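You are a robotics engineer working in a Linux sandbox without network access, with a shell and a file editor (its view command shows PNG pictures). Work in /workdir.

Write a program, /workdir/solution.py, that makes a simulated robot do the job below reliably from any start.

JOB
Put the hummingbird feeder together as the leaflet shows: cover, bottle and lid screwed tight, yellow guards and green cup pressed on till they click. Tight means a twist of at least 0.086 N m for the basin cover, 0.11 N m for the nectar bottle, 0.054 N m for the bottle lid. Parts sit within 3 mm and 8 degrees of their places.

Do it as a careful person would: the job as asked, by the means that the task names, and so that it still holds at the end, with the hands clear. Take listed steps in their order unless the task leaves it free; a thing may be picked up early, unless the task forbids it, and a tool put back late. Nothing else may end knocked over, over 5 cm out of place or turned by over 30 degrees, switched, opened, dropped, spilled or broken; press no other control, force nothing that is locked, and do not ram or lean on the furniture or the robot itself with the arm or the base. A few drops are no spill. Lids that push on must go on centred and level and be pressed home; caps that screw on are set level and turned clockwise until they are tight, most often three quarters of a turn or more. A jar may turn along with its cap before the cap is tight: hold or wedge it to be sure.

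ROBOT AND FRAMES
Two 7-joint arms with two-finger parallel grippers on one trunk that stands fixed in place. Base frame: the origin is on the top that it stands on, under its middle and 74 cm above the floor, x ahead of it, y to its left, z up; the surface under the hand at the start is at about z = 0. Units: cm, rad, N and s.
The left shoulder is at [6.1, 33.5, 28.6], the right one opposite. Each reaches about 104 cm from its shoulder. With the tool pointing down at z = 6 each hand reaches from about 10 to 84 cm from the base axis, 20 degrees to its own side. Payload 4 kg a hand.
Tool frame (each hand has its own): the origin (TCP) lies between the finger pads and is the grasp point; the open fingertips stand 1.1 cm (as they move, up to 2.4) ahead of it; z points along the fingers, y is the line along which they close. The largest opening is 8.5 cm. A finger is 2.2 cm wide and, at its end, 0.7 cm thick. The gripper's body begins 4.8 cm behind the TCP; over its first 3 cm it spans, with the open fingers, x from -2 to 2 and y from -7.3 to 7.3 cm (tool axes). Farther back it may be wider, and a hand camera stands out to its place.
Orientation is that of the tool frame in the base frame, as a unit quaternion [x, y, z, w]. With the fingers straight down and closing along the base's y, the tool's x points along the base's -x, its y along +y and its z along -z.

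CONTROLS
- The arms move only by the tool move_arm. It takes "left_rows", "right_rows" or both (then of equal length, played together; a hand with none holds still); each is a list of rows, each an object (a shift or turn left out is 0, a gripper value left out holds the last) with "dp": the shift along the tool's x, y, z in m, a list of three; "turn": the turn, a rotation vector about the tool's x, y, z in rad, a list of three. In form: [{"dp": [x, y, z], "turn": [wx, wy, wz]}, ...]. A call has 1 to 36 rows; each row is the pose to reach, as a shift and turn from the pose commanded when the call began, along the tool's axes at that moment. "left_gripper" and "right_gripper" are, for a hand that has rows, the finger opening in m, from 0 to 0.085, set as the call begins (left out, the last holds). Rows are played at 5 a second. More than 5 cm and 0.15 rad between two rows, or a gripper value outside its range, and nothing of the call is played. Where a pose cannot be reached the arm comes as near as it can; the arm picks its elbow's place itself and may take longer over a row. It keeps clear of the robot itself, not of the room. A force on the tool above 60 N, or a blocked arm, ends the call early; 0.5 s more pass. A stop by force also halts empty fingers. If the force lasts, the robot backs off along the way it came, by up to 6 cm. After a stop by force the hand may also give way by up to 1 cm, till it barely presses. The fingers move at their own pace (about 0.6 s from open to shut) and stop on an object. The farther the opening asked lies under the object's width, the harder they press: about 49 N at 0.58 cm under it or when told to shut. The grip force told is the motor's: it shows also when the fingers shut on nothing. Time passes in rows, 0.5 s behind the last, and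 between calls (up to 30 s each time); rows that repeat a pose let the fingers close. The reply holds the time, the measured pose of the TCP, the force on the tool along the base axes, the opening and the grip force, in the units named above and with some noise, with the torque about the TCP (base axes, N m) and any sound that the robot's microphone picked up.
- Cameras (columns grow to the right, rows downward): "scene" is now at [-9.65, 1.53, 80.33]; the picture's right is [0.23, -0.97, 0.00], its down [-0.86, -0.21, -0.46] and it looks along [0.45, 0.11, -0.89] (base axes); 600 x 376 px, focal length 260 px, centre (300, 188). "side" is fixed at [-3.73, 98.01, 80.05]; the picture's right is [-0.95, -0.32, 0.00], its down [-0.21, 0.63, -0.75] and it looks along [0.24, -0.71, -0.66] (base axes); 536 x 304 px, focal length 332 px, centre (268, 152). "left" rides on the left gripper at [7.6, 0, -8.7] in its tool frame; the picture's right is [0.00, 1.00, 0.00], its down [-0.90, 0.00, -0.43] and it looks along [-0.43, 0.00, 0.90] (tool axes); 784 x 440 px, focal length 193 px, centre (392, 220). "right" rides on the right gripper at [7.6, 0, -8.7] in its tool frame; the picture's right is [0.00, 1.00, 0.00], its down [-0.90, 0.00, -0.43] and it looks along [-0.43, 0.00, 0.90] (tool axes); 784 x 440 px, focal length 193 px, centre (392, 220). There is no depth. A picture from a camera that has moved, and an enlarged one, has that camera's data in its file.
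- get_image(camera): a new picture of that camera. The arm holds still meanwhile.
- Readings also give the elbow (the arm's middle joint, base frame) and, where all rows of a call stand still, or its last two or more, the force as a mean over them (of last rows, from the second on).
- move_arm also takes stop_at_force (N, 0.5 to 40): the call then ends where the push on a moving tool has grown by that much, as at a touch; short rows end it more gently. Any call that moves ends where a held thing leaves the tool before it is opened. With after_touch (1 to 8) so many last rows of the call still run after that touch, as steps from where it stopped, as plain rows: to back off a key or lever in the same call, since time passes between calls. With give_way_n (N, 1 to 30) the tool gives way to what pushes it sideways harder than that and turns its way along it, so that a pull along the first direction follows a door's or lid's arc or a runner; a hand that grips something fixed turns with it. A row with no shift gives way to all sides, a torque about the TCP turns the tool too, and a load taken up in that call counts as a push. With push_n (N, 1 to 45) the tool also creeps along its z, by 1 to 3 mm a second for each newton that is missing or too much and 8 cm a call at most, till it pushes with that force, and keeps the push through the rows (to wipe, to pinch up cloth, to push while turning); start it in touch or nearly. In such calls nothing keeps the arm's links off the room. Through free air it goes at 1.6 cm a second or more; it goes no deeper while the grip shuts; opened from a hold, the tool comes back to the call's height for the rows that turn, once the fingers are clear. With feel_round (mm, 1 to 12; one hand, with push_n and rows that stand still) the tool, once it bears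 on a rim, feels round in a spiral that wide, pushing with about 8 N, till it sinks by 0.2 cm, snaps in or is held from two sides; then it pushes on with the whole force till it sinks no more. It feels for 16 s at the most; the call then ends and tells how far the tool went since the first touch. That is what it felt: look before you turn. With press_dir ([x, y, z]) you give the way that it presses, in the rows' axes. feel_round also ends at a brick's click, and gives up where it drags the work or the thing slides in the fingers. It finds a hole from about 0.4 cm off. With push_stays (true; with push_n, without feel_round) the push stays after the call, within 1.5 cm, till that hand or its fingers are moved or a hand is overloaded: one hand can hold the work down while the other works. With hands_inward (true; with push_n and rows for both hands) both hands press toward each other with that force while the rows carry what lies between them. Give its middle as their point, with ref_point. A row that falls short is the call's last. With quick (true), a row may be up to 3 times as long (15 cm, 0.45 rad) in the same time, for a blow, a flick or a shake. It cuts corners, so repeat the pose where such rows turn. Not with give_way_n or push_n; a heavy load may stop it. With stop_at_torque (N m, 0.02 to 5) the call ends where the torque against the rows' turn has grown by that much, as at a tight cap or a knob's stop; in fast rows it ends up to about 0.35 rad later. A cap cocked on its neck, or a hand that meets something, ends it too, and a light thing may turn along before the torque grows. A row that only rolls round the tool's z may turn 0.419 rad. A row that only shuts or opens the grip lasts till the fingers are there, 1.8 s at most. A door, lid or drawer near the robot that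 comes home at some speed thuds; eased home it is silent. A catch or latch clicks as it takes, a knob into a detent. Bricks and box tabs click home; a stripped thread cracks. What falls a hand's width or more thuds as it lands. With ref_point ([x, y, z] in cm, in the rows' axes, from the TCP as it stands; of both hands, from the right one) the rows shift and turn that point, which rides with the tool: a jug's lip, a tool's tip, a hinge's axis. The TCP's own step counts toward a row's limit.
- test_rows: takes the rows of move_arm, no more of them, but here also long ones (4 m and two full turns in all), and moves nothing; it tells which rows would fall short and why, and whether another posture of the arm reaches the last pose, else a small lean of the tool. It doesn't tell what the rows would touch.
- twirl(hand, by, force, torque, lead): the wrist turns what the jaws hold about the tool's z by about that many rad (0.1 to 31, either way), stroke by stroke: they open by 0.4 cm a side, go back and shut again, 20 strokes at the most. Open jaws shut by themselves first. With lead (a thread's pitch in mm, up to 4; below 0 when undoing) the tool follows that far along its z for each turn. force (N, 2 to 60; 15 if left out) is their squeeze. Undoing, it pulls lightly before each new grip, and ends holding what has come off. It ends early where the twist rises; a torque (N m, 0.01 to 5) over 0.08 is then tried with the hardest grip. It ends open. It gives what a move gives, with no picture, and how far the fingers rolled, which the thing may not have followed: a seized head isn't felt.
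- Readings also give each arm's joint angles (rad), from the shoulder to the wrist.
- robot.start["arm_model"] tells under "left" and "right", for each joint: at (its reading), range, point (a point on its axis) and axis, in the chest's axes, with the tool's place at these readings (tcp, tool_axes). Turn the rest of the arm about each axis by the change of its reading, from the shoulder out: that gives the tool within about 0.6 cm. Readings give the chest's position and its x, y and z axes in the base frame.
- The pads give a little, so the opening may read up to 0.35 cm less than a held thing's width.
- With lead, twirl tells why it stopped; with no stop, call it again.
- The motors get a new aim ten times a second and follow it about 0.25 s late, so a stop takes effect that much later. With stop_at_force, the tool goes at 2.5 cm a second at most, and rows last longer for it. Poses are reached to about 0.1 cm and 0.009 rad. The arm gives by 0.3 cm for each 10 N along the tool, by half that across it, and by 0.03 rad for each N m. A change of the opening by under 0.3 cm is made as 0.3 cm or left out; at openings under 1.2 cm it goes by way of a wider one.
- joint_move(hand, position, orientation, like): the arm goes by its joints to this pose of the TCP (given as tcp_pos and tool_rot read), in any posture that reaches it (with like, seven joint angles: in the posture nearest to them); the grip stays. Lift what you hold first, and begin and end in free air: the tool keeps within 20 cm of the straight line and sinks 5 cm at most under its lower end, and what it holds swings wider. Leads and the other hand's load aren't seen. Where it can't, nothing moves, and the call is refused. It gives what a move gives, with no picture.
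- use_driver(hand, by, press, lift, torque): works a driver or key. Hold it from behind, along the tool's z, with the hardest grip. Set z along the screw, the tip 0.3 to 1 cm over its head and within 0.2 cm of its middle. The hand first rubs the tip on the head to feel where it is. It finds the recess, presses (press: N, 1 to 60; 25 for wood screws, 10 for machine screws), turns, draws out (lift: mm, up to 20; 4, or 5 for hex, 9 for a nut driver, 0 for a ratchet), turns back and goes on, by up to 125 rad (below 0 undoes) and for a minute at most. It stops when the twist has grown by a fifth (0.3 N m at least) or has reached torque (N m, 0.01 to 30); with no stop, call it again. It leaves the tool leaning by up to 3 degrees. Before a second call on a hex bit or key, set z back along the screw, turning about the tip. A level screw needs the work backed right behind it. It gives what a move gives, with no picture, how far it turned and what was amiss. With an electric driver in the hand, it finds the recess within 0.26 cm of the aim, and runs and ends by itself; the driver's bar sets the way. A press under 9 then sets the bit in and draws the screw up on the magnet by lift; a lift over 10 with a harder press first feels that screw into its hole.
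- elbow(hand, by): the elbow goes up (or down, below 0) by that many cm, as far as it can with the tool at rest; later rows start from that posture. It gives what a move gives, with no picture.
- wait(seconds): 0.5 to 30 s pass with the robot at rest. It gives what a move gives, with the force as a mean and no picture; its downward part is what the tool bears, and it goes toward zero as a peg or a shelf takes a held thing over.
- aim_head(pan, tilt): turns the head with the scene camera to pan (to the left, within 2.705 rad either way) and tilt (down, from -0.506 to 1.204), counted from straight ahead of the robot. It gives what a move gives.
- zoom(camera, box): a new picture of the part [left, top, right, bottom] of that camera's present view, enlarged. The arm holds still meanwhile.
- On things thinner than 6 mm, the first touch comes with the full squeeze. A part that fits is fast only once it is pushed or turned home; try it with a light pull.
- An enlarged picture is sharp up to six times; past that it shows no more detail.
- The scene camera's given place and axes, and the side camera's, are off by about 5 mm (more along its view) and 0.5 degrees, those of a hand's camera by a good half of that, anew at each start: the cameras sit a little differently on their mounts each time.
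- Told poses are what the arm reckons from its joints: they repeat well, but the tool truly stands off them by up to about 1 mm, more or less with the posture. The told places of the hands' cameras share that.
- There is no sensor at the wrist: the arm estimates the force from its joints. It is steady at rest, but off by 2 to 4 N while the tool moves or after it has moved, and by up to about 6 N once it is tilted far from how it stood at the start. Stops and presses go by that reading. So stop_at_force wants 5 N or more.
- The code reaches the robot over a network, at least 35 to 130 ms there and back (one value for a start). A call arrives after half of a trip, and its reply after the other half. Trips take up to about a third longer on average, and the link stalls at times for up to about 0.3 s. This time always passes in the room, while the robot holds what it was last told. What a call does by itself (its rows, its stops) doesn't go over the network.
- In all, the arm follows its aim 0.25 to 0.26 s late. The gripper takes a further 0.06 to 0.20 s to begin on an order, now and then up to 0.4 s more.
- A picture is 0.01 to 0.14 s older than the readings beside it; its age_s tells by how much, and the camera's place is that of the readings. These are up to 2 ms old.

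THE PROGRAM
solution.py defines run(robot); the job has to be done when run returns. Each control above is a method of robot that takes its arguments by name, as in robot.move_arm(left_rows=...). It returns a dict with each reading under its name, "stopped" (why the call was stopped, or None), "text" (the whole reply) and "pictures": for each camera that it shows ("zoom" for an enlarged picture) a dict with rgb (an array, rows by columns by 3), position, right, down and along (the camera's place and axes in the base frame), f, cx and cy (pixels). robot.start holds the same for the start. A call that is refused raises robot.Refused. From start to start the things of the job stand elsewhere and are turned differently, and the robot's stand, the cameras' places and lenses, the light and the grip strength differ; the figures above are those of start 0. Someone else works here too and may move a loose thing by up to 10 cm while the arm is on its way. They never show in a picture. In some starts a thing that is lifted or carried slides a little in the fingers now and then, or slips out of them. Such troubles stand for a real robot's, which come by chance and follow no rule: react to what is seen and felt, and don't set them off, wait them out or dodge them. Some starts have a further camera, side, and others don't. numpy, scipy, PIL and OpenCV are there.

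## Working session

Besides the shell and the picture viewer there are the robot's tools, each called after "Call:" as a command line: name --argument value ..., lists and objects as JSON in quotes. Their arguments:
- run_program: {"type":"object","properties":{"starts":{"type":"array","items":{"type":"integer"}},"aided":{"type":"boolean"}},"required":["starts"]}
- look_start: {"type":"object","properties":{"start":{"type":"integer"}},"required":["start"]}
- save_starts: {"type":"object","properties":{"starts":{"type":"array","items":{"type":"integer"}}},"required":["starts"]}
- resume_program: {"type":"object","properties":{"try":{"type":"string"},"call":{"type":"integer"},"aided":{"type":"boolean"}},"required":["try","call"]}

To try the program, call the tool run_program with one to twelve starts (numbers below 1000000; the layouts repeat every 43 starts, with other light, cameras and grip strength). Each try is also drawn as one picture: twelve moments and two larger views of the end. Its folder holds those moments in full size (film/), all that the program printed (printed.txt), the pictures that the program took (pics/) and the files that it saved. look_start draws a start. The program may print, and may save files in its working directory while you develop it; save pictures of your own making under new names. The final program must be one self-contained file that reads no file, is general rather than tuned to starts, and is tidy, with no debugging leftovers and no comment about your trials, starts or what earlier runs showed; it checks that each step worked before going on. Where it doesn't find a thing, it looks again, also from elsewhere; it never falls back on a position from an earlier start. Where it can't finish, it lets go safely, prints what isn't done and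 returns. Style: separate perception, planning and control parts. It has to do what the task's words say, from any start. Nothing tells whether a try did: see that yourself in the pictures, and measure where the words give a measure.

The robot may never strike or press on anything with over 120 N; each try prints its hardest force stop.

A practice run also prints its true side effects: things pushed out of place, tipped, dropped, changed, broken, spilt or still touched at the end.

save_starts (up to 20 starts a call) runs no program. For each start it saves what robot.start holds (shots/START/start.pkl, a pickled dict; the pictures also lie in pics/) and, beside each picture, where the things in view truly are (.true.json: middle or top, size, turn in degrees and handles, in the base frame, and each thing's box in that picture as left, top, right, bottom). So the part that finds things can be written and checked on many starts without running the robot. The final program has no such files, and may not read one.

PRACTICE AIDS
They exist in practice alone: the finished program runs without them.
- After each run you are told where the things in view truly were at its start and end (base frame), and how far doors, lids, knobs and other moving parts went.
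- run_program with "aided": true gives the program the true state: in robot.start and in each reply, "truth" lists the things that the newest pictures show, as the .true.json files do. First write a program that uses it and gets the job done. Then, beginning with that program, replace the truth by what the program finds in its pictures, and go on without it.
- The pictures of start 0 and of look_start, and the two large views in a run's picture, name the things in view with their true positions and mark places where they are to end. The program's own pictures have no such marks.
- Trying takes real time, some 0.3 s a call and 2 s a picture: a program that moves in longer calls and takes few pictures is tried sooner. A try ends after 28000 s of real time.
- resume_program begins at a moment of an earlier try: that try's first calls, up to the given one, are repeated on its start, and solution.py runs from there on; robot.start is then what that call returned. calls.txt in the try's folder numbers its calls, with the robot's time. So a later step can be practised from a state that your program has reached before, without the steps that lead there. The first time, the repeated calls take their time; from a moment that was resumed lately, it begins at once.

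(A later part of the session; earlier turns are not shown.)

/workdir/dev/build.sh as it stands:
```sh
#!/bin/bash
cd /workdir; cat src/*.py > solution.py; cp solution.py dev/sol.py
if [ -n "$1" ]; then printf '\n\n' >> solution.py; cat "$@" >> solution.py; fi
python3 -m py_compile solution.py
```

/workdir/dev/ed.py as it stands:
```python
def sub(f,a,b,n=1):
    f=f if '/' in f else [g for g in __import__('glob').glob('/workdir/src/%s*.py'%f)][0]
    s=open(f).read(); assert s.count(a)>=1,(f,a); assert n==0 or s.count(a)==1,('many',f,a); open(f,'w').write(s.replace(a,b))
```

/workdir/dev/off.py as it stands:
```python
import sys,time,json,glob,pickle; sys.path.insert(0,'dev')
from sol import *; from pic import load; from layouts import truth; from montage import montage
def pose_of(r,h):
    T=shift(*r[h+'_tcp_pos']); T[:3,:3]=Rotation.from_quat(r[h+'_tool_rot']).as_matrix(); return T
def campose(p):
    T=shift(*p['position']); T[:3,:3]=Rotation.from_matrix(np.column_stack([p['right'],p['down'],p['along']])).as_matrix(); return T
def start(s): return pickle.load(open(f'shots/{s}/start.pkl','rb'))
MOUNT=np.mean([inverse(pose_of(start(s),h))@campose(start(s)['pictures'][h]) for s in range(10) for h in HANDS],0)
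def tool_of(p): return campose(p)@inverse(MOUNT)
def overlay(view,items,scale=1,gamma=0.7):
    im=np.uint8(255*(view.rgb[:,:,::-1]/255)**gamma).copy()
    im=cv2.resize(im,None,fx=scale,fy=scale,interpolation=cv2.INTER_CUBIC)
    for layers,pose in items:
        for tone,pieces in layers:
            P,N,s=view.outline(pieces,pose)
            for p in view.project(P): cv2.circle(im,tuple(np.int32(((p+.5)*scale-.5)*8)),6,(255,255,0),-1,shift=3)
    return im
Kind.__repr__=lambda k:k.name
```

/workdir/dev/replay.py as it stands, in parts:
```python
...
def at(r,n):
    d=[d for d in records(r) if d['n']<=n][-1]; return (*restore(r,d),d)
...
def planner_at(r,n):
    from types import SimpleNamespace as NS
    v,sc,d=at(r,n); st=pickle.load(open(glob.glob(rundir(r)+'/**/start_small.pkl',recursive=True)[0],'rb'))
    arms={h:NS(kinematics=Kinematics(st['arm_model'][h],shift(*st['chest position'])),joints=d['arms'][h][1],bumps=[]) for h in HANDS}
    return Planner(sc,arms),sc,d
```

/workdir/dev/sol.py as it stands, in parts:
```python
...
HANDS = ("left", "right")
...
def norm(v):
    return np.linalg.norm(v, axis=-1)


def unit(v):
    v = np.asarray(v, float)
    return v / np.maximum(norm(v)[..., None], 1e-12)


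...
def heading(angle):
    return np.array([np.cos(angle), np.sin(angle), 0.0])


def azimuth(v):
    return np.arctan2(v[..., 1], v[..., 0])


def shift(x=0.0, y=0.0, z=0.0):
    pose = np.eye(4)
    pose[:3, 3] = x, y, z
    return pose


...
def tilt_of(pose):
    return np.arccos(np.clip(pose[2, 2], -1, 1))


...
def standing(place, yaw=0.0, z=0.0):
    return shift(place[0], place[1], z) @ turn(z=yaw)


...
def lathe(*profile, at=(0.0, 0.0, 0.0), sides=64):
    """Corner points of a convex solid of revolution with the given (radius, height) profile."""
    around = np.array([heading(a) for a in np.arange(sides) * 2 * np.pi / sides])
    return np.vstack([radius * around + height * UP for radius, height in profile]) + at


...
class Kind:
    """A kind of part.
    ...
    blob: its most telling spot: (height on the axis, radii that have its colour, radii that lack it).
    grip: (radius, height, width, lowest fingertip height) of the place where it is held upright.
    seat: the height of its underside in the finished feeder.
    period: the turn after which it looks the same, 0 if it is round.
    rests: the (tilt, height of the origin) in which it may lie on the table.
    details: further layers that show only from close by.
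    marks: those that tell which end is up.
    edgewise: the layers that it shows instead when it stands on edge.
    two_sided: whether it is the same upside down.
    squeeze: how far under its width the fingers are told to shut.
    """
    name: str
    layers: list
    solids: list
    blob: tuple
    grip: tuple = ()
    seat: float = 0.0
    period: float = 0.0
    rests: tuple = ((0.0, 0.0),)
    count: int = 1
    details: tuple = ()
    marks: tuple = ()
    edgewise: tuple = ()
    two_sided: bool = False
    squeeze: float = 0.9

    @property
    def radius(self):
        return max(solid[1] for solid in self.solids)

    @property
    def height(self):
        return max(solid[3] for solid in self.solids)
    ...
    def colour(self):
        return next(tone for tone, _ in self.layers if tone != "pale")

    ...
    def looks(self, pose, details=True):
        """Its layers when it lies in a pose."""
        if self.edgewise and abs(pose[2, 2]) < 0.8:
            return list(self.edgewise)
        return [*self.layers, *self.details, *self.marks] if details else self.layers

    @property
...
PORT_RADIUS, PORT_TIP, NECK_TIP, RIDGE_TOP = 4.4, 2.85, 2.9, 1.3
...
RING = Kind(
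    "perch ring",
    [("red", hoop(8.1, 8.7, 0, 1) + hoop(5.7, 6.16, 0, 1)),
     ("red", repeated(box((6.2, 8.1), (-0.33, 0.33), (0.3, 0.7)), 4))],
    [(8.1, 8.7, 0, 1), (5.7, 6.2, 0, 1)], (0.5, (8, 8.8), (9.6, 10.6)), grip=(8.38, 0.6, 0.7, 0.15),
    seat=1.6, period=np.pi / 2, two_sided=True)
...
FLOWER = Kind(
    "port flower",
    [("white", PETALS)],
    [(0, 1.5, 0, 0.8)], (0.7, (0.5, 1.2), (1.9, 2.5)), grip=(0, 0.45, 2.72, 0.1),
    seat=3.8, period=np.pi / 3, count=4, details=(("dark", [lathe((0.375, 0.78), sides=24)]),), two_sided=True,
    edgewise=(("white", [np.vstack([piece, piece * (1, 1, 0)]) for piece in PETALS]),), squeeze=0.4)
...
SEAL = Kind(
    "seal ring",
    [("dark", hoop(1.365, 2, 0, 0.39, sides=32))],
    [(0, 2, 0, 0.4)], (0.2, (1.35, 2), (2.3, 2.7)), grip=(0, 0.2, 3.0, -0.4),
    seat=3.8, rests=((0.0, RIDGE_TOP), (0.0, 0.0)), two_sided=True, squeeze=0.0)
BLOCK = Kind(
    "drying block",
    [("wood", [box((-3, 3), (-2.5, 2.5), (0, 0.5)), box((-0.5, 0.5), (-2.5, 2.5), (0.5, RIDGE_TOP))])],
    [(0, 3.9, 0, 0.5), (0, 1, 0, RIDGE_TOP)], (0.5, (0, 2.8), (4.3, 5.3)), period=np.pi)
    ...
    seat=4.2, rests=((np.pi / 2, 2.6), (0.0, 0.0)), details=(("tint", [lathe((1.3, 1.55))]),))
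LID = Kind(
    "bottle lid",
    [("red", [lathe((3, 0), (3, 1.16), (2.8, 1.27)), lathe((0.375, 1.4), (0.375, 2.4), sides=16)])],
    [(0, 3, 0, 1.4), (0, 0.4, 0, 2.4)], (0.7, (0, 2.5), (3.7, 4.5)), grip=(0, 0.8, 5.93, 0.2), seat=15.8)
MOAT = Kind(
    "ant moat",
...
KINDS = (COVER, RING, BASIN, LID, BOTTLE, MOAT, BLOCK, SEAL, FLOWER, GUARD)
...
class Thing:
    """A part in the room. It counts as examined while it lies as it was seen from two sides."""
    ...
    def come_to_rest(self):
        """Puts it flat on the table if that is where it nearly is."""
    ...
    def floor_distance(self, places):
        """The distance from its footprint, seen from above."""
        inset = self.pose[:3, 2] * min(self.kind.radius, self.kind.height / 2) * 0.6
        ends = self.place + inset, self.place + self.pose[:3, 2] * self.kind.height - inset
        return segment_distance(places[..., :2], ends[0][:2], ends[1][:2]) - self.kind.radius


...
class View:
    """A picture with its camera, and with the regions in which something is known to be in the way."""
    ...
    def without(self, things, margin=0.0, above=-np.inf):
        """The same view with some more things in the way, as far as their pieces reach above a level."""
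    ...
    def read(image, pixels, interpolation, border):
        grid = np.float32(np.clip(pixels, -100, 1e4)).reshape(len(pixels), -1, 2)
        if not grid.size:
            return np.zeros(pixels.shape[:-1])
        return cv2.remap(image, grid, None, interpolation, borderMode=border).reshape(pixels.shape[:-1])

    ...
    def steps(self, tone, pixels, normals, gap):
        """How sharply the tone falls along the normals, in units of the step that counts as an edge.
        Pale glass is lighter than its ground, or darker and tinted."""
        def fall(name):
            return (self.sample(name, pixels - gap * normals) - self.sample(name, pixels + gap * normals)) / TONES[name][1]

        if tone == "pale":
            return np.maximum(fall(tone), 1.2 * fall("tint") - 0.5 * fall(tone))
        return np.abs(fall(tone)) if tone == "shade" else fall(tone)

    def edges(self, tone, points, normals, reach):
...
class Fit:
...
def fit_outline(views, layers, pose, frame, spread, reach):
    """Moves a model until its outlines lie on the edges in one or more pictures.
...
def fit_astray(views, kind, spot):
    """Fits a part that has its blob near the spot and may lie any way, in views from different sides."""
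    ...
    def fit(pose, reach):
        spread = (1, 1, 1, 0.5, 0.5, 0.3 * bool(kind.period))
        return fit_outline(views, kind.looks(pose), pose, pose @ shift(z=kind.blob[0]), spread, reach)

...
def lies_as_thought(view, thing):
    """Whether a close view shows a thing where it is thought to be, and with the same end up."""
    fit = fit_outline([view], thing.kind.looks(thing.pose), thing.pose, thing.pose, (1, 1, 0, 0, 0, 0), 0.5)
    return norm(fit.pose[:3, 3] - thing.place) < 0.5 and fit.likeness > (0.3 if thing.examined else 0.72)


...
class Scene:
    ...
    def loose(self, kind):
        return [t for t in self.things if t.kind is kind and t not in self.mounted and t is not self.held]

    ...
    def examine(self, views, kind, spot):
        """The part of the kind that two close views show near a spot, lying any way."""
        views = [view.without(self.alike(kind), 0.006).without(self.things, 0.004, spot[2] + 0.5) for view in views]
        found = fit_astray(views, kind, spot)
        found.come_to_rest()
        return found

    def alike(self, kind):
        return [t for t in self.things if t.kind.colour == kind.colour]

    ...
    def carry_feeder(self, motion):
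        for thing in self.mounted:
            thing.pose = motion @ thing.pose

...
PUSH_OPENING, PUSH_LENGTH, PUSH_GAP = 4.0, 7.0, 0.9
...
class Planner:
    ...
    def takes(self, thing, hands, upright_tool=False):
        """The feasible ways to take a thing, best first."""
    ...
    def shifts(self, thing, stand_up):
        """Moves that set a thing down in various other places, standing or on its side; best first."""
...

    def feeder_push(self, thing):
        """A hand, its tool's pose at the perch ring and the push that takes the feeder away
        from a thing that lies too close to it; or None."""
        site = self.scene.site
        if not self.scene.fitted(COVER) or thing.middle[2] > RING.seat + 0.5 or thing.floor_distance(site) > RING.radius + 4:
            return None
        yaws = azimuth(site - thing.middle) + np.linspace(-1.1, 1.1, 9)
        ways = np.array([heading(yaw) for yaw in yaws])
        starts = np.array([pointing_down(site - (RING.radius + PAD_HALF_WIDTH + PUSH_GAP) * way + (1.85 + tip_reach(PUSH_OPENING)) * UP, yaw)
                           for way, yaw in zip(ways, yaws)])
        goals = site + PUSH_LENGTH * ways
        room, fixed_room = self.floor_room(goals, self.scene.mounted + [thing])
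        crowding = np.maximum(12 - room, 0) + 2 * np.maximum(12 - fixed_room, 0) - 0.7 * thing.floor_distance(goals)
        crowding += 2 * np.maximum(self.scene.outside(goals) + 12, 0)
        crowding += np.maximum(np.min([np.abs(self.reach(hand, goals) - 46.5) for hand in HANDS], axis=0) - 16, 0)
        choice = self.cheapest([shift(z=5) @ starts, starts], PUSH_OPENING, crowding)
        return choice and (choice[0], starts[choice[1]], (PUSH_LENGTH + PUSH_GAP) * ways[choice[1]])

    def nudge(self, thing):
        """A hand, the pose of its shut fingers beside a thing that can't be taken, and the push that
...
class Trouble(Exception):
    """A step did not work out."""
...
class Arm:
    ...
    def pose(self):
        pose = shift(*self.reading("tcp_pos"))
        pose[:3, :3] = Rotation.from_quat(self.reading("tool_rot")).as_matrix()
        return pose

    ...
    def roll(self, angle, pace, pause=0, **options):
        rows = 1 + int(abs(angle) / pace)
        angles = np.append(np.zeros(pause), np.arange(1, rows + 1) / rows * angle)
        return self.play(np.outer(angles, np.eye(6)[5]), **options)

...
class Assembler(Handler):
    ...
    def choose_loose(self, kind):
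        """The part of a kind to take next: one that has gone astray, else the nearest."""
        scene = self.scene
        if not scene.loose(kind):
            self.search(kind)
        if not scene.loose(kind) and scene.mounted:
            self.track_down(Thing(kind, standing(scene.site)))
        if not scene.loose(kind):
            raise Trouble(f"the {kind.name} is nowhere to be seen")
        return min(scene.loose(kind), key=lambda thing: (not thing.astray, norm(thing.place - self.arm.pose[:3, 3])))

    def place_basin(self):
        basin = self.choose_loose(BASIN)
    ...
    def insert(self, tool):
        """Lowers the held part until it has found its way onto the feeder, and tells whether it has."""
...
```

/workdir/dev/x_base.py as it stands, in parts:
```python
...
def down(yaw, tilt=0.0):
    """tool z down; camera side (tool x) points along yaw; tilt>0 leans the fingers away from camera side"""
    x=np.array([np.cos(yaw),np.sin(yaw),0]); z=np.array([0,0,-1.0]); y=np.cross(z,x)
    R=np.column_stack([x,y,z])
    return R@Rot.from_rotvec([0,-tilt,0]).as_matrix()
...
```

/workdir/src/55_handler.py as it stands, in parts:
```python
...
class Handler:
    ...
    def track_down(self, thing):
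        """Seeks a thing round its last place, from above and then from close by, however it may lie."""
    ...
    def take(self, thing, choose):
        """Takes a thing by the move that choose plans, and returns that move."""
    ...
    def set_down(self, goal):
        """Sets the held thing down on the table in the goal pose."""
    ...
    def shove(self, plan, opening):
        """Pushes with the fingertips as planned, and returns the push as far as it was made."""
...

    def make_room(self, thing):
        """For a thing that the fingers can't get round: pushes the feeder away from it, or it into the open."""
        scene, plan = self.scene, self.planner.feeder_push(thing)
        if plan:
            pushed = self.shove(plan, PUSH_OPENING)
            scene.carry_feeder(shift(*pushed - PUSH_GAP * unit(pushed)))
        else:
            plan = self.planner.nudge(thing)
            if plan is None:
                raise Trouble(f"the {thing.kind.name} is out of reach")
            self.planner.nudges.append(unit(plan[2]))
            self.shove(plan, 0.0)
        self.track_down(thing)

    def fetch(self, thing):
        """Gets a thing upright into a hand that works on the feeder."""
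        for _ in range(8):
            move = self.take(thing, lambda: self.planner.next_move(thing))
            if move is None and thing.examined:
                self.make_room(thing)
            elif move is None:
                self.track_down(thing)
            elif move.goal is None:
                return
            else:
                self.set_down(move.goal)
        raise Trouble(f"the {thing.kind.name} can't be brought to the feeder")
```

```bash
cd /workdir && grep RESULTS runs/067_start0/printed.txt | tr ';' '\n'
```

```text
RESULTS start -0.02/1.10 [ 50.   -10.99  21.98]
 F 0.86/-2.09 [ 50.   -10.97  21.98]
 B0.20 -0.35/2.25 [ 49.95 -11.01  21.95]
 F 0.85/-2.09 [ 49.98 -10.99  21.96]
 B0.20 -0.34/2.26 [ 49.98 -10.98  22.03]
 start -0.01/1.11 [ 50.03 -10.98  21.95]
 F 0.87/-2.08 [ 50.02 -10.99  22.03]
 B0.14 -0.35/2.25 [ 49.98 -11.06  21.99]
 F 0.86/-2.09 [ 50.01 -10.99  22.03]
 B0.14 -0.33/2.26 [ 49.99 -11.    21.98]
 elbow -0.33/2.26 [ 49.99 -11.    21.99]
 F 0.37/-0.42 [ 50.01 -10.99  21.98]
 elbow 0.37/-0.42 [ 50.   -10.99  21.94]
 J 0.35/0.41 [ 49.99 -10.94  21.9 ]
 start -0.06/-1.15 [35.97 22.   21.94]
 F -0.41/2.39 [35.94 22.03 21.98]
 B0.20 0.13/-2.41 [36.02 22.02 21.95]
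 F -0.43/2.38 [35.99 22.03 21.96]
 B0.20 0.11/-2.41 [35.99 21.99 21.97]
 start -0.03/-1.14 [35.98 21.99 21.94]
 F -0.45/2.38 [35.97 22.05 21.95]
 B0.14 0.10/-2.42 [36.01 21.98 21.99]
 F -0.46/2.37 [35.99 21.97 21.97]
 B0.14 0.09/-2.41 [36.01 22.03 21.96]
 elbow 0.09/-2.41 [36.01 22.02 21.96]
 F -0.23/0.52 [36.02 22.   21.98]
 elbow -0.23/0.52 [36.03 21.99 21.98]
 J -0.19/-0.51 [36.02 22.01 21.98]
```

```bash
cd /workdir && cp -r src dev/bak/src_067 && python3 - <<'E'
import sys; sys.path.insert(0,'dev')
from ed import sub
sub('60','ROLL_SPAN = {1: 3.6, -1: 1.3}','ROLL_SPAN, ROLL_PACE = {1: 3.6, -1: 0.7}, 0.2')
sub('60','# The elbow swings out as the tool rolls, so a stroke goes only this far forward and back.','# The elbow swings out as the tool rolls, the more the faster it does, so a stroke is short and slow.')
sub('60','arm.roll(angle, 0.2, pause=2,','arm.roll(angle, ROLL_PACE, pause=2,')
sub('60','arm.roll(-back, 0.35)','arm.roll(-back, ROLL_PACE)')
E
dev/build.sh; cat > /tmp/l.py <<'E'
import sys; sys.path.insert(0,"dev")
from replay import *
import sol
np.set_printoptions(precision=2,suppress=True,linewidth=200)
old=View.steps
def steps(self,tone,pixels,normals,gap):
    if tone=='rim':
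        return np.maximum(old(self,'red',pixels,normals,gap), K*old(self,'shade',pixels,normals,gap))
    return old(self,tone,pixels,normals,gap)
View.steps=steps
body,stub=LID.pieces
cases=[(543,545,(45.1,3.3,5.1)),(582,584,(44.7,3.3,5.9)),(599,601,(45.7,2,3.1)),(551,553,(49.9,-1.1,2.3)),(578,580,(46.9,-.4,2.7)),(567,569,(56.5,8.1,3.1))]
for K,layers in ((0.4,[('rim',[body,stub])]),(0.4,[('rim',[body]),('rim',[stub])]),(0.7,[('rim',[body,stub])])):
  sol.K=K
  kind=copy(LID); kind.layers=layers
  print(K,len(layers))
  for a,b,spot in cases:
    va,sc,d=at('66_31',a); vb,_,_=at('66_31',b); spot=np.array(spot)
    views=[v.without([t for t in sc.things if t.kind.colour!='red'],0.004,spot[2]+1.5) for v in (va,vb)]
    f=fit_astray(views,kind,spot); f.come_to_rest()
    v8=at('66_31',588)[0]; fit=fit_outline([v8],layers,f.pose,f.pose,(1,1,0,0,0,0),0.5)
    print('  ',a,f.middle,np.degrees(tilt_of(f.pose)).round(),np.degrees(azimuth(f.pose[:3,2])).round(),round(f.score,2),'| 588:',round(fit.likeness,2),norm(fit.pose[:3,3]-f.place).round(2))
E
python3 /tmp/l.py
```

```text
0.4 1
   543 [44.54  2.8   5.08] 49.0 -139.0 0.75 | 588: 0.81 0.1
   582 [44.59  2.76  5.09] 48.0 -139.0 0.87 | 588: 0.79 0.08
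   599 [46.36  1.84  3.  ] 90.0 -62.0 0.21 | 588: 0.07 0.86
   551 [49.27 -1.69  2.44] 81.0 -105.0 0.3 | 588: 0.29 0.81
   578 [47.11  0.08  2.7 ] 68.0 74.0 0.22 | 588: 0.21 1.4
   567 [56.78  8.26  3.26] 79.0 17.0 0.3 | 588: 0.01 0.53
0.4 2
   543 [45.24  3.41  4.26] 131.0 41.0 0.73 | 588: 0.82 0.1
   582 [44.59  2.76  5.09] 48.0 -139.0 0.88 | 588: 0.79 0.08
   599 [45.59  2.41  1.87] 135.0 -69.0 0.31 | 588: 0.18 0.1
   551 [50.74 -1.58  1.29] 101.0 -79.0 0.34 | 588: 0.23 1.23
   578 [46.28 -0.38  2.25] 90.0 -124.0 0.32 | 588: 0.25 0.14
   567 [56.74  7.81  2.54] 90.0 13.0 0.4 | 588: 0.03 0.45
0.7 1
   543 [44.54  2.8   5.08] 49.0 -138.0 0.76 | 588: 0.81 0.1
   582 [44.59  2.76  5.09] 48.0 -139.0 0.89 | 588: 0.79 0.08
   599 [46.1   2.06  1.92] 99.0 -48.0 0.25 | 588: 0.16 0.27
   551 [49.65 -0.4   2.6 ] 90.0 77.0 0.31 | 588: 0.18 0.66
   578 [47.11  0.08  2.69] 68.0 74.0 0.24 | 588: 0.22 1.46
   567 [56.79  8.24  3.24] 79.0 17.0 0.32 | 588: 0.02 0.31
```

```bash
cd /workdir && python3 - <<'E'
import sys; sys.path.insert(0,'dev')
from ed import sub
sub('20','''    two_sided: whether it is the same upside down.
''','''    contour: those that it shows even in front of its own colour.
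    two_sided: whether it is the same upside down.
''')
sub('20','''    two_sided: bool = False
''','''    contour: tuple = ()
    two_sided: bool = False
''')
sub('20','''        return [*self.layers, *self.details, *self.marks] if details else self.layers
''','''        return [*(self.contour or self.layers), *(self.details + self.marks) * details]
''')
sub('20','''LID = Kind(
    "bottle lid",
    [("red", [lathe((3, 0), (3, 1.16), (2.8, 1.27)), lathe((0.375, 1.4), (0.375, 2.4), sides=16)])],
    [(0, 3, 0, 1.4), (0, 0.4, 0, 2.4)], (0.7, (0, 2.5), (3.7, 4.5)), grip=(0, 0.8, 5.93, 0.2), seat=15.8)
''','''CAP_AND_STUB = [lathe((3, 0), (3, 1.16), (2.8, 1.27)), lathe((0.375, 1.4), (0.375, 2.4), sides=16)]
LID = Kind(
    "bottle lid",
    [("red", CAP_AND_STUB)],
    [(0, 3, 0, 1.4), (0, 0.4, 0, 2.4)], (0.7, (0, 2.5), (3.7, 4.5)), grip=(0, 0.8, 5.93, 0.2), seat=15.8,
    contour=(("red on red", CAP_AND_STUB),))
''')
sub('30','''        return np.abs(fall(tone)) if tone == "shade" else fall(tone)
''','''        if tone == "red on red":
            return np.maximum(fall("red"), 0.4 * np.abs(fall("shade")))
        return np.abs(fall(tone)) if tone == "shade" else fall(tone)
''')
sub('35','''        views = [view.without(self.alike(kind), 0.006).without(self.things, 0.004, spot[2] + 0.5) for view in views]
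''','''        alike = [] if kind.contour else self.alike(kind)
        views = [view.without(alike, 0.006).without(self.things, 0.004, spot[2] + 0.5) for view in views]
''')
sub('45','''    def feeder_push(self, thing):
''','''    def hindrance(self, thing):
        """The nearest loose part without which a thing could be taken, or None."""
        things = self.scene.things
        near = [t for kind in KINDS if kind not in (BLOCK, SEAL) for t in self.scene.loose(kind)
                if t is not thing and t.floor_distance(thing.middle) < thing.kind.radius + 9]
        for other in sorted(near, key=lambda t: t.floor_distance(thing.middle)):
            self.scene.things = [t for t in things if t is not other]
            freed = self.takes(thing, HANDS)
            self.scene.things = things
            if freed:
                return other
        return None

    def removal(self, thing):
        """A move that sets a thing down somewhere else, or None."""
        return next(iter(self.shifts(thing, True) or self.shifts(thing, False)), None)

    def feeder_push(self, thing):
''')
s=open('src/55_handler.py').read()
a=s.index('    def make_room'); b=s.index('    def fetch')
s=s[:a]+'''    def push_feeder(self, thing):
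        """Pushes the feeder away from a thing that lies close to it. Tells whether there was a way to."""
        plan = self.planner.feeder_push(thing)
        if plan:
            pushed = self.shove(plan, PUSH_OPENING)
            self.scene.carry_feeder(shift(*pushed - PUSH_GAP * unit(pushed)))
        return bool(plan)

    def remove_hindrance(self, thing):
        """Sets a part aside that keeps the hand from a thing. Tells whether it did."""
        other = self.planner.hindrance(thing)
        move = other and self.take(other, lambda: self.planner.removal(other))
        if move:
            self.set_down(move.goal)
        return bool(move)

    def make_room(self, thing):
        """For a thing that the fingers can't get round: moves what is in the way, or pushes it into the open."""
        if not (self.push_feeder(thing) or self.remove_hindrance(thing)):
            plan = self.planner.nudge(thing)
            if plan is None:
                raise Trouble(f"the {thing.kind.name} is out of reach")
            self.planner.nudges.append(unit(plan[2]))
            self.shove(plan, 0.0)
        self.track_down(thing)

'''+s[b:]
open('src/55_handler.py','w').write(s)
sub('60','''        if not scene.loose(kind) and scene.mounted:
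            self.track_down(Thing(kind, standing(scene.site)))
''','''        if not scene.loose(kind) and scene.mounted:
            # It may lie on the feeder or, if it is low enough, anywhere under the perch ring.
            hidden = Thing(kind, standing(scene.site + heading(np.random.uniform(0, 2 * np.pi))))
            if kind.height < RING.seat:
                self.push_feeder(hidden)
            self.track_down(hidden)
''')
E
dev/build.sh; cat > /tmp/l.py <<'E'
import sys; sys.path.insert(0,"dev")
from replay import *
import time
np.set_printoptions(precision=2,suppress=True,linewidth=200)
cases=[(543,545,(45.1,3.3,5.1)),(582,584,(44.7,3.3,5.9)),(599,601,(45.7,2,3.1)),(551,553,(49.9,-1.1,2.3)),(578,580,(46.9,-.4,2.7)),(567,569,(56.5,8.1,3.1))]
for a,b,spot in cases:
    va,sc,d=at('66_31',a); vb,_,_=at('66_31',b); spot=np.array(spot)
    f=sc.examine([va,vb],LID,spot); f.examined=True
    print('  ',a,f.middle,np.degrees(tilt_of(f.pose)).round(),np.degrees(azimuth(f.pose[:3,2])).round(),round(f.score,2),lies_as_thought(at('66_31',588)[0],f))
P,sc,d=planner_at('66_40',197)
f=Thing(FLOWER,standing((47.03,10.99),0.12)); sc.things.append(f)
o=P.hindrance(f); print(o.kind.name); m=P.removal(o); print(m.hand,m.cost,m.goal[:3,3],tilt_of(m.goal))
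s=sc.loose(SEAL)[0]; print('seal takes',[(m.hand,round(m.cost,1)) for m in P.takes(s,HANDS,True)])
for a in range(6):
    h=Thing(FLOWER,standing(sc.site+heading(a))); p=P.feeder_push(h); print(a,p and (p[0],p[2]))
E
python3 /tmp/l.py
```

```text
   543 [44.55  2.8   5.08] 48.0 -138.0 0.76 True
   582 [44.59  2.76  5.09] 48.0 -139.0 0.87 True
   599 [45.69  2.41  1.95] 134.0 -61.0 0.37 False
   551 [49.6  -0.42  2.63] 118.0 79.0 0.34 False
   578 [47.75 -0.13  2.74] 77.0 79.0 0.31 False
   567 [56.02  7.87  3.65] 55.0 -157.0 0.41 False
nectar bottle
left 3.495452154677985 [42. 20.  0.] 0.0
seal takes [('left', np.float64(2.0)), ('right', np.float64(2.3)), ('right', np.float64(2.3)), ('left', np.float64(2.9))]
0 ('right', array([-7.6 ,  2.15,  0.  ]))
1 ('right', array([-7.86,  0.79,  0.  ]))
2 ('left', array([ 7.89, -0.33,  0.  ]))
3 ('left', array([6.13, 4.99, 0.  ]))
4 ('left', array([6.59, 4.35, 0.  ]))
5 ('right', array([-7.77,  1.44,  0.  ]))
```

```bash
cd /workdir && python3 - <<'E'
import sys; sys.path.insert(0,'dev')
from ed import sub
sub('20','[(0, 3.9, 0, 0.5), (0, 1, 0, RIDGE_TOP)]','[(0, 3.9, 0, 0.5), (0, 0.6, 0, RIDGE_TOP)]')
E
dev/build.sh dev/log.py
```

```text
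(no output)
```

Call:
run_program --starts '[59,18,63,27,71,30,80,38]' --aided true

```text
start 59: the program ran to its end; ended at 867 s after 485 calls; force stops 0; side effects: none; picture: runs/068_start59/film.png
truly, at the start (base frame, cm): feeder basin middle [27.0, 20.9, 1.7], turned 92.0 degrees; perch ring middle [39.4, 52.8, 0.5], turned -63.0 degrees; port flower middle [8.1, 5.6, 0.4], turned 38.0 degrees; port flower middle [41.3, 9.0, 0.4], turned -88.0 degrees; port flower middle [37.1, -10.9, 0.4], turned 153.0 degrees; port flower middle [27.8, 34.2, 0.4], turned 165.0 degrees; seal ring middle [33.5, 5.7, 1.5], turned -97.0 degrees; basin cover middle [30.2, 74.6, 1.5], turned 22.0 degrees; bee guard middle [18.1, 37.7, 0.7], turned 155.0 degrees; bee guard middle [24.4, -0.7, 0.7], turned 163.0 degrees; bee guard middle [20.0, 32.1, 0.7], turned -136.0 degrees; bee guard middle [35.9, 12.8, 0.7], turned 78.0 degrees; nectar bottle middle [19.0, -14.0, 2.6], turned -6.0 degrees; bottle lid middle [44.3, 25.8, 1.2], turned -48.0 degrees; ant moat middle [22.4, -23.4, 2.4], turned -159.0 degrees; leaflet middle [63.1, 46.8, 13.3], turned -90.0 degrees
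truly, at the end (base frame, cm): feeder basin middle [50.9, -2.6, 1.7], turned -27.0 degrees; perch ring middle [50.9, -2.7, 2.1], turned 169.0 degrees; port flower middle [49.1, 1.3, 4.2], turned -5.0 degrees; port flower middle [54.9, -0.8, 4.2], turned -113.0 degrees; port flower middle [52.8, -6.6, 4.2], turned 72.0 degrees; port flower middle [47.0, -4.5, 4.2], turned 84.0 degrees; seal ring middle [50.9, -2.7, 4.0], turned 160.0 degrees; basin cover middle [50.9, -2.6, 4.0], turned -65.0 degrees; bee guard middle [52.8, -6.6, 5.3], turned 139.0 degrees; bee guard middle [49.1, 1.4, 5.3], turned 113.0 degrees; bee guard middle [46.9, -4.5, 5.3], turned 11.0 degrees; nectar bottle middle [50.9, -2.6, 10.4], turned -121.0 degrees; bottle lid middle [50.9, -2.6, 17.0], turned -56.0 degrees; ant moat middle [50.9, -2.6, 20.5], turned 171.0 degrees
.028 1.667 
 484  861.0   < track_feeder True cover [50.85 -2.83] z2.58 y0 t0.0 s0.82 TRUE [50.9, -2.6] y-65.0 t0 z[2.6, 5.5] best 0.86 
 484  861.0  > empty_hand
 485  866.9    . l J  [42.66, 32.91, 76.08] F [0.9, -0.7, 1.3] Tz -0.16 w 6.41 g 0.1 q3,7 0.122 0.009 
                                                                                                                                                                                                                                                                                                                                                                                                                                                                                                                                                                                                                                                                                                                                                                                                                                                                                                                                                                                                                                                                                                                                                                                                                                                                                                                      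                                                                                                                                                                                                                                                                                                                                                                                                                                                                                                                                                                                                                                                                                                                                                                                                                                                                                                                                                                  
END calls 485 t 866.9 mounted 15

start 18: the program ran to its end; ended at 1046 s after 577 calls; force stops 0; side effects: none; picture: runs/068_start18/film.png
truly, at the start (base frame, cm): feeder basin middle [30.5, 20.8, 1.7], turned -164.0 degrees; perch ring middle [29.5, 44.6, 0.5], turned -13.0 degrees; port flower middle [39.9, -4.1, 0.4], turned 99.0 degrees; port flower middle [44.0, 28.2, 0.4], turned -111.0 degrees; port flower middle [21.5, -11.0, 0.4], turned 37.0 degrees; port flower middle [13.0, 19.2, 0.4], turned 74.0 degrees; seal ring middle [47.4, 15.7, 1.5], turned -119.0 degrees; basin cover middle [27.5, 65.9, 1.5], turned 160.0 degrees; bee guard middle [41.7, 7.3, 0.7], turned -28.0 degrees; bee guard middle [19.9, 25.4, 0.7], turned -57.0 degrees; bee guard middle [42.7, 3.2, 0.7], turned -174.0 degrees; bee guard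 middle [12.8, 13.9, 0.7], turned -145.0 degrees; nectar bottle middle [37.4, -15.5, 2.6], turned -155.0 degrees; bottle lid middle [55.3, -15.2, 1.2], turned 42.0 degrees; ant moat middle [14.1, -20.7, 2.4], turned -99.0 degrees; leaflet middle [57.4, 50.8, 13.3], turned -91.0 degrees
truly, at the end (base frame, cm): feeder basin middle [30.5, 12.5, 1.7], turned -10.0 degrees; perch ring middle [30.6, 12.6, 2.1], turned -100.0 degrees; port flower middle [28.3, 8.7, 4.2], turned 165.0 degrees; port flower middle [26.6, 14.7, 4.2], turned 70.0 degrees; port flower middle [34.3, 10.4, 4.2], turned -40.0 degrees; port flower middle [32.6, 16.3, 4.2], turned -3.0 degrees; seal ring middle [30.5, 12.5, 4.0], turned -163.0 degrees; basin cover middle [30.5, 12.5, 4.0], turned -29.0 degrees; bee guard middle [26.6, 14.7, 5.3], turned 65.0 degrees; bee guard middle [34.3, 10.4, 5.3], turned -169.0 degrees; bee guard middle [32.6, 16.4, 5.3], turned 53.0 degrees; nectar bottle middle [30.5, 12.5, 10.4], turned 151.0 degrees; bottle lid middle [30.5, 12.5, 17.0], turned 110.0 degrees; ant moat middle [30.5, 12.5, 20.5], turned -179.0 degrees
1.995 
 576 1038.8   < track_feeder True cover [30.36 12.63] z2.58 y-52 t0.0 s0.88 TRUE [30.5, 12.5] y-29.0 t0 z[2.6, 5.5] best 0.84 
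 576 1038.8  > empty_hand
 577 1045.6    . l J  [42.74, 32.89, 76.11] F [-1.2, -1.3, -0.2] Tz -0.09 w 6.36 g 0.0 q3,7 0.033 0.005 
                                                                                                                                                                                                                                                                                                                                                                                                                                                                                                                                                                                                                                                                                                                                                                                                                                                                                                                                                                                                                                                                                                                                                                                                                                                                                                                                                                                                                                                                                                                                                                                                                                                                                                                                                                                                                                                                                                                                                                                                                                                                                                                                                                                                                                                                                        
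END calls 577 t 1045.6 mounted 15

start 63: the program ran to its end; ended at 904 s after 510 calls; force stops 0; side effects: none; picture: runs/068_start63/film.png
truly, at the start (base frame, cm): feeder basin middle [18.1, 13.7, 1.7], turned 9.0 degrees; perch ring middle [24.7, 34.9, 0.5], turned -112.0 degrees; port flower middle [12.4, -20.8, 0.4], turned 89.0 degrees; port flower middle [38.8, 0.2, 0.4], turned -45.0 degrees; port flower middle [43.7, -11.9, 0.4], turned -55.0 degrees; port flower middle [34.7, 12.0, 0.4], turned 131.0 degrees; seal ring middle [46.2, 2.1, 1.5], turned -117.0 degrees; basin cover middle [7.6, 57.6, 1.5], turned 81.0 degrees; bee guard middle [40.2, -35.3, 0.7], turned 30.0 degrees; bee guard middle [29.0, 9.5, 0.7], turned 161.0 degrees; bee guard middle [30.3, -4.5, 0.7], turned -98.0 degrees; bee guard middle [23.5, 1.7, 0.7], turned -126.0 degrees; nectar bottle middle [25.7, -17.3, 2.6], turned -169.0 degrees; bottle lid middle [26.4, -31.9, 1.2], turned 46.0 degrees; ant moat middle [16.4, -3.4, 2.4], turned -148.0 degrees; leaflet middle [55.2, 34.5, 13.3], turned -90.0 degrees
truly, at the end (base frame, cm): feeder basin middle [18.8, 14.0, 1.7], turned -95.0 degrees; perch ring middle [18.8, 14.1, 2.1], turned 167.0 degrees; port flower middle [16.1, 10.6, 4.2], turned 112.0 degrees; port flower middle [15.3, 16.7, 4.2], turned -98.0 degrees; port flower middle [22.2, 11.4, 4.2], turned 5.0 degrees; port flower middle [21.5, 17.5, 4.2], turned 69.0 degrees; seal ring middle [18.7, 14.0, 4.0], turned -174.0 degrees; basin cover middle [18.8, 14.0, 4.0], turned 52.0 degrees; bee guard middle [21.5, 17.5, 5.3], turned 24.0 degrees; bee guard middle [15.3, 16.8, 5.3], turned 122.0 degrees; bee guard middle [16.1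, 10.6, 5.3], turned 152.0 degrees; nectar bottle middle [18.8, 14.0, 10.4], turned 91.0 degrees; bottle lid middle [18.8, 14.0, 17.0], turned 85.0 degrees; ant moat middle [18.8, 14.0, 20.5], turned -66.0 degrees
 -0.037 1.3 
 509  899.4   < track_feeder True cover [18.96 13.96] z2.58 y26 t0.0 s0.85 TRUE [18.8, 14.0] y52.0 t0 z[2.6, 5.5] best 0.91 
 509  899.4  > empty_hand
 510  904.0    . r J  [32.75, -7.87, 76.09] F [-3.2, 1.5, 2.1] Tz -0.6 w 6.37 g 0.1 q3,7 0.065 0.003 
                                                                                                                                                                                                                                                                                                                                                                                                                                                                                                                                                                                                                                                                                                                                                                                                                                                                                                                                                                                                                                                                                                                                                                                                                                                                                                                                                                                                                                                                                                                                                                                                                                                                                                                                                                                                                                                                                                                                                                                                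                                                                                                                                                                                                                                                                                        
END calls 510 t 904.0 mounted 15

start 27: the program ran to its end; ended at 823 s after 455 calls; force stops 0; side effects: none; picture: runs/068_start27/film.png
truly, at the start (base frame, cm): feeder basin middle [53.7, 0.4, 1.7], turned 175.0 degrees; perch ring middle [74.7, 2.1, 0.5], turned 71.0 degrees; port flower middle [33.7, -2.5, 0.4], turned -33.0 degrees; port flower middle [52.5, -16.1, 0.4], turned 143.0 degrees; port flower middle [48.3, 16.8, 0.4], turned 69.0 degrees; port flower middle [5.2, -15.7, 0.4], turned -12.0 degrees; seal ring middle [33.2, -11.2, 1.5], turned 167.0 degrees; basin cover middle [96.3, 5.3, 1.5], turned 124.0 degrees; bee guard middle [41.9, 5.7, 0.7], turned -68.0 degrees; bee guard middle [27.7, -4.1, 0.7], turned 155.0 degrees; bee guard middle [9.9, 9.9, 0.7], turned 59.0 degrees; bee guard middle [47.1, -14.2, 0.7], turned -26.0 degrees; nectar bottle middle [20.7, 10.5, 2.6], turned -165.0 degrees; bottle lid middle [35.5, 4.8, 1.2], turned 77.0 degrees; ant moat middle [16.9, -10.7, 2.4], turned -72.0 degrees; drying block middle [33.2, -11.2, 0.7], turned 167.0 degrees
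truly, at the end (base frame, cm): feeder basin middle [54.4, 1.0, 1.7], turned 61.0 degrees; perch ring middle [54.4, 1.1, 2.1], turned 13.0 degrees; port flower middle [51.0, 3.7, 4.2], turned 5.0 degrees; port flower middle [57.1, 4.4, 4.2], turned 113.0 degrees; port flower middle [57.8, -1.7, 4.2], turned -81.0 degrees; port flower middle [51.7, -2.5, 4.2], turned 35.0 degrees; seal ring middle [54.3, 1.0, 4.0], turned 96.0 degrees; basin cover middle [54.4, 1.0, 4.0], turned 142.0 degrees; bee guard middle [50.9, 3.7, 5.3], turned -139.0 degrees; bee guard middle [57.1, 4.4, 5.3], turned 40.0 degrees; bee guard middle [51.7, -2.5, 5.3], turned -64.0 degrees; nectar bottle middle [54.4, 1.0, 10.4], turned -76.0 degrees; bottle lid middle [54.4, 1.0, 17.0], turned 159.0 degrees; ant moat middle [54.4, 1.0, 20.5], turned -113.0 degrees
063 1.196 
 454  818.3   < track_feeder True cover [54.27  1.19] z2.58 y118 t0.0 s1.80 TRUE [54.4, 1.0] y142.0 t0 z[2.6, 5.5] best 0.90 
 454  818.3  > empty_hand
 455  822.8    . r J  [32.71, -7.93, 76.14] F [-0.4, 1.8, -0.2] Tz -0.5 w 6.44 g 0.0 q3,7 0.023 0.003 
                                                                                                                                                                                                                                                                                                                                                                                                                                                                                                                                                                                                                                                                                                                                                                                                                                                                                                                                                                                                                                                                                                                                                                                                                                                                                                                                  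                                                                                                                                                                                                                                                                                                                                                                                                                                                                                                                                                                                                                                                                                                                                                                                                                                                                                                                                                      
END calls 455 t 822.8 mounted 15

start 71: the program ran to its end; ended at 996 s after 520 calls; force stops 0; side effects: none; picture: runs/068_start71/film.png
truly, at the start (base frame, cm): feeder basin middle [13.2, 16.0, 1.7], turned -159.0 degrees; perch ring middle [34.6, 34.7, 0.5], turned -89.0 degrees; port flower middle [19.3, 31.3, 0.4], turned -98.0 degrees; port flower middle [51.9, 1.9, 0.4], turned -175.0 degrees; port flower middle [28.4, -2.3, 0.4], turned -116.0 degrees; port flower middle [36.5, 17.3, 0.4], turned 42.0 degrees; seal ring middle [37.9, 8.4, 1.5], turned -86.0 degrees; basin cover middle [30.4, 59.5, 1.5], turned -6.0 degrees; bee guard middle [28.7, 17.1, 0.7], turned 10.0 degrees; bee guard middle [42.6, -8.9, 0.7], turned 145.0 degrees; bee guard middle [29.8, 6.7, 0.7], turned 13.0 degrees; bee guard middle [25.0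, 6.4, 0.7], turned -23.0 degrees; nectar bottle middle [24.9, -14.4, 2.6], turned -92.0 degrees; bottle lid middle [6.7, -17.3, 1.2], turned 121.0 degrees; ant moat middle [14.0, 2.1, 2.4], turned -11.0 degrees; drying block middle [37.9, 8.4, 0.7], turned -86.0 degrees
truly, at the end (base frame, cm): feeder basin middle [39.3, -20.4, 1.7], turned -51.0 degrees; perch ring middle [39.3, -20.4, 2.1], turned 91.0 degrees; port flower middle [34.9, -20.0, 4.2], turned -125.0 degrees; port flower middle [39.7, -16.0, 4.2], turned -173.0 degrees; port flower middle [43.7, -20.7, 4.2], turned 175.0 degrees; port flower middle [38.9, -24.7, 4.2], turned -139.0 degrees; seal ring middle [39.3, -20.4, 4.0], turned -141.0 degrees; basin cover middle [39.3, -20.4, 4.0], turned -5.0 degrees; bee guard middle [43.7, -20.8, 5.3], turned 156.0 degrees; bee guard middle [38.9, -24.8, 5.3], turned 137.0 degrees; bee guard middle [34.9, -20.0, 5.3], turned -172.0 degrees; bee guard middle [39.7, -16.0, 5.3], turned 113.0 degrees; nectar bottle middle [39.3, -20.4, 10.4], turned 91.0 degrees; bottle lid middle [39.3, -20.4, 17.0], turned -111.0 degrees; ant moat middle [39.3, -20.4, 20.5], turned -165.0 degrees
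1.141 
 519  991.4   < track_feeder True cover [ 39.21 -20.47] z2.58 y59 t0.0 s1.14 TRUE [39.3, -20.4] y-5.0 t0 z[2.6, 5.5] best 0.75 
 519  991.4  > empty_hand
 520  996.1    . r J  [32.71, -7.94, 76.13] F [1.6, 2.3, -0.4] Tz -0.08 w 6.43 g 0.0 q3,7 -0.164 -0.009 
                                                                                                                                                                                                                                                                                                                                                                                                                                                                                                                                                                                                                                                                                                                                                                                                                                                                                                                                                                                                                                                                                                                                                                                                                                                                                                                                                                                                                                                                                                                                                                                                                                                                                                                                                                                                                                                                                                                                                                                                                                                                                                                                                                                                                      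                                                                  
END calls 520 t 996.1 mounted 15

start 30: the program ran to its end; ended at 820 s after 454 calls; force stops 0; side effects: none; picture: runs/068_start30/film.png
truly, at the start (base frame, cm): feeder basin middle [22.3, 14.4, 1.7], turned -85.0 degrees; perch ring middle [27.9, 36.1, 0.5], turned 114.0 degrees; port flower middle [5.6, 21.1, 0.4], turned 151.0 degrees; port flower middle [32.4, 14.1, 0.4], turned 3.0 degrees; port flower middle [5.0, 7.6, 0.4], turned -112.0 degrees; port flower middle [31.3, 3.8, 0.4], turned 107.0 degrees; seal ring middle [29.4, -5.5, 1.5], turned -93.0 degrees; basin cover middle [8.2, 59.5, 1.5], turned 4.0 degrees; bee guard middle [22.1, -32.2, 0.7], turned 17.0 degrees; bee guard middle [42.0, 1.3, 0.7], turned 123.0 degrees; bee guard middle [22.7, -25.0, 0.7], turned 172.0 degrees; bee guard middle [42.7, 6.4, 0.7], turned -117.0 degrees; nectar bottle middle [20.6, -1.8, 2.6], turned 113.0 degrees; bottle lid middle [1.5, -22.3, 1.2], turned -74.0 degrees; ant moat middle [45.9, -15.8, 2.4], turned 25.0 degrees; leaflet middle [52.0, 33.7, 13.3], turned -94.0 degrees
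truly, at the end (base frame, cm): feeder basin middle [35.1, -22.5, 1.7], turned 179.0 degrees; perch ring middle [35.2, -22.5, 2.1], turned 158.0 degrees; port flower middle [31.3, -20.5, 4.2], turned -71.0 degrees; port flower middle [37.2, -18.6, 4.2], turned -135.0 degrees; port flower middle [33.1, -26.4, 4.2], turned -135.0 degrees; port flower middle [39.0, -24.5, 4.2], turned 32.0 degrees; seal ring middle [35.2, -22.5, 4.0], turned -163.0 degrees; basin cover middle [35.1, -22.5, 4.0], turned -118.0 degrees; bee guard middle [39.0, -24.6, 5.3], turned -7.0 degrees; bee guard middle [33.1, -26.4, 5.3], turned 36.0 degrees; nectar bottle middle [35.1, -22.5, 10.4], turned -178.0 degrees; bottle lid middle [35.1, -22.5, 17.0], turned 100.0 degrees; ant moat middle [35.1, -22.5, 20.5], turned 77.0 degrees
 -1.639 
 453  814.7   < track_feeder True cover [ 35.4  -22.53] z2.58 y-51 t0.0 s0.89 TRUE [35.1, -22.5] y-118.0 t0 z[2.6, 5.5] best 0.84 
 453  814.7  > empty_hand
 454  820.4    . r J  [32.75, -7.89, 76.11] F [1.2, 1.5, 1.6] Tz 0.0 w 6.4 g 0.1 q3,7 -0.18 -0.016 
                                                                                                                                                                                                                                                                                                                                                                                                                                                                                                                                                                                                                                                                                                                                                                                                                                                                                                                                                                                                                                                                                                                                                                                                                                                                                                                                                              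                                                                                                                                                                                                                                                                                                                                                                                                                                                                                                                                                                                                                                                                                                                                                                                                                                                                                                                          
END calls 454 t 820.4 mounted 15

start 80: the program ran to its end; ended at 1199 s after 667 calls; force stops 0; side effects: none; picture: runs/068_start80/film.png
truly, at the start (base frame, cm): feeder basin middle [52.3, 12.2, 1.7], turned 3.0 degrees; perch ring middle [71.4, 9.2, 0.5], turned 102.0 degrees; port flower middle [61.9, -6.7, 0.4], turned -112.0 degrees; port flower middle [54.1, -11.7, 0.4], turned 92.0 degrees; port flower middle [16.8, -22.3, 0.4], turned 68.0 degrees; port flower middle [20.1, 5.4, 0.4], turned -112.0 degrees; seal ring middle [43.5, -10.4, 1.5], turned 179.0 degrees; basin cover middle [100.8, 8.3, 1.5], turned -51.0 degrees; bee guard middle [35.5, 10.5, 0.7], turned -57.0 degrees; bee guard middle [38.0, -21.2, 0.7], turned -175.0 degrees; bee guard middle [49.3, -15.7, 0.7], turned -59.0 degrees; nectar bottle middle [20.9, -13.4, 2.6], turned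 -162.0 degrees; bottle lid middle [39.1, 2.0, 1.2], turned 95.0 degrees; ant moat middle [18.4, -3.6, 2.4], turned 148.0 degrees; drying block middle [43.5, -10.4, 0.7], turned 179.0 degrees; leaflet middle [78.9, -25.7, 13.3], turned 177.0 degrees
truly, at the end (base frame, cm): feeder basin middle [53.1, 12.2, 1.7], turned -85.0 degrees; perch ring middle [53.1, 12.1, 2.1], turned -6.0 degrees; port flower middle [57.4, 12.9, 4.2], turned 146.0 degrees; port flower middle [52.4, 16.5, 4.2], turned 39.0 degrees; port flower middle [53.8, 7.8, 4.2], turned 89.0 degrees; port flower middle [48.8, 11.5, 4.2], turned -111.0 degrees; seal ring middle [53.0, 12.1, 4.0], turned 151.0 degrees; basin cover middle [53.1, 12.2, 4.0], turned -81.0 degrees; bee guard middle [48.7, 11.5, 5.3], turned -152.0 degrees; bee guard middle [57.4, 12.8, 5.3], turned 76.0 degrees; bee guard middle [53.7, 7.8, 5.3], turned 71.0 degrees; nectar bottle middle [53.1, 12.2, 10.4], turned -148.0 degrees; bottle lid middle [53.1, 12.2, 17.0], turned -152.0 degrees; ant moat middle [53.1, 12.2, 20.5], turned 106.0 degrees
35 1.658 
 666 1193.3   < track_feeder True cover [53.12 11.86] z2.58 y73 t0.0 s1.80 TRUE [53.1, 12.2] y-81.0 t0 z[2.6, 5.5] best 0.76 
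 666 1193.3  > empty_hand
 667 1199.2    . l J  [42.76, 32.81, 76.11] F [-2.8, -0.9, -0.6] Tz 0.22 w 6.4 g 0.1 q3,7 0.079 0.005 
                                                                                                                                                                                                                                                                                                                                                                                                                                                                                                                                                                                                                                                                                                                                                                                                                                                                                                                                                                                                                                                                                                                                                                                                                                                                                                                                                                                                                                                                                                                                                                                                                                                                                                                                                                                                                                                                                                                                                                                                                                                                                                                                                                                                                                                                                        
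END calls 667 t 1199.2 mounted 15

start 38: the program ran to its end; ended at 963 s after 546 calls; force stops 0; side effects: none; picture: runs/068_start38/film.png
truly, at the start (base frame, cm): feeder basin middle [43.8, 10.8, 1.7], turned -166.0 degrees; perch ring middle [55.6, -8.1, 0.5], turned 173.0 degrees; port flower middle [11.3, -2.9, 0.4], turned 21.0 degrees; port flower middle [25.3, 5.1, 0.4], turned 22.0 degrees; port flower middle [-9.0, -9.9, 0.4], turned -175.0 degrees; port flower middle [42.1, -17.5, 0.4], turned -170.0 degrees; seal ring middle [22.6, -12.2, 1.5], turned -175.0 degrees; basin cover middle [85.4, -5.5, 1.5], turned 165.0 degrees; bee guard middle [10.1, -27.0, 0.7], turned -71.0 degrees; bee guard middle [32.7, 15.7, 0.7], turned -9.0 degrees; bee guard middle [20.1, -24.8, 0.7], turned 81.0 degrees; nectar bottle middle [0.1, 16.0, 2.6], turned 179.0 degrees; bottle lid middle [20.9, -2.7, 1.2], turned -69.0 degrees; ant moat middle [28.6, -22.4, 2.4], turned -29.0 degrees; drying block middle [22.6, -12.2, 0.7], turned -175.0 degrees; leaflet middle [64.0, -32.2, 13.3], turned -178.0 degrees
truly, at the end (base frame, cm): feeder basin middle [44.9, 11.2, 1.7], turned 110.0 degrees; perch ring middle [44.9, 11.1, 2.1], turned 137.0 degrees; port flower middle [47.3, 14.8, 4.2], turned -64.0 degrees; port flower middle [41.2, 13.6, 4.2], turned -40.0 degrees; port flower middle [42.5, 7.5, 4.2], turned -62.0 degrees; port flower middle [48.5, 8.8, 4.2], turned 100.0 degrees; seal ring middle [44.9, 11.2, 4.0], turned -162.0 degrees; basin cover middle [44.9, 11.2, 4.0], turned 147.0 degrees; bee guard middle [42.5, 7.5, 5.3], turned -105.0 degrees; bee guard middle [41.2, 13.6, 5.3], turned 90.0 degrees; bee guard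 middle [48.6, 8.7, 5.3], turned -117.0 degrees; nectar bottle middle [44.9, 11.2, 10.4], turned -149.0 degrees; bottle lid middle [44.9, 11.2, 17.0], turned -60.0 degrees; ant moat middle [44.9, 11.2, 20.5], turned 98.0 degrees
.096 1.806 
 545  957.0   < track_feeder True cover [44.87 11.01] z2.58 y35 t0.0 s1.80 TRUE [44.9, 11.2] y147.0 t0 z[2.6, 5.5] best 0.79 
 545  957.0  > empty_hand
 546  963.1    . l J  [42.65, 32.9, 76.06] F [2.6, -1.6, -1.9] Tz 0.14 w 6.37 g 0.0 q3,7 0.154 0.005 
                                                                                                                                                                                                                                                                                                                                                                                                                                                                                                                                                                                                                                                                                                                                                                                                                                                                                                                                                                                                                                                                                                                                                                                                                                                                                                                                                                                                                                                                                                                                                                                                                                                                                                                                                                                                                                                                                                                                                                                 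                                                                                                                                                                                                                                                                                                       
END calls 546 t 963.1 mounted 15
```

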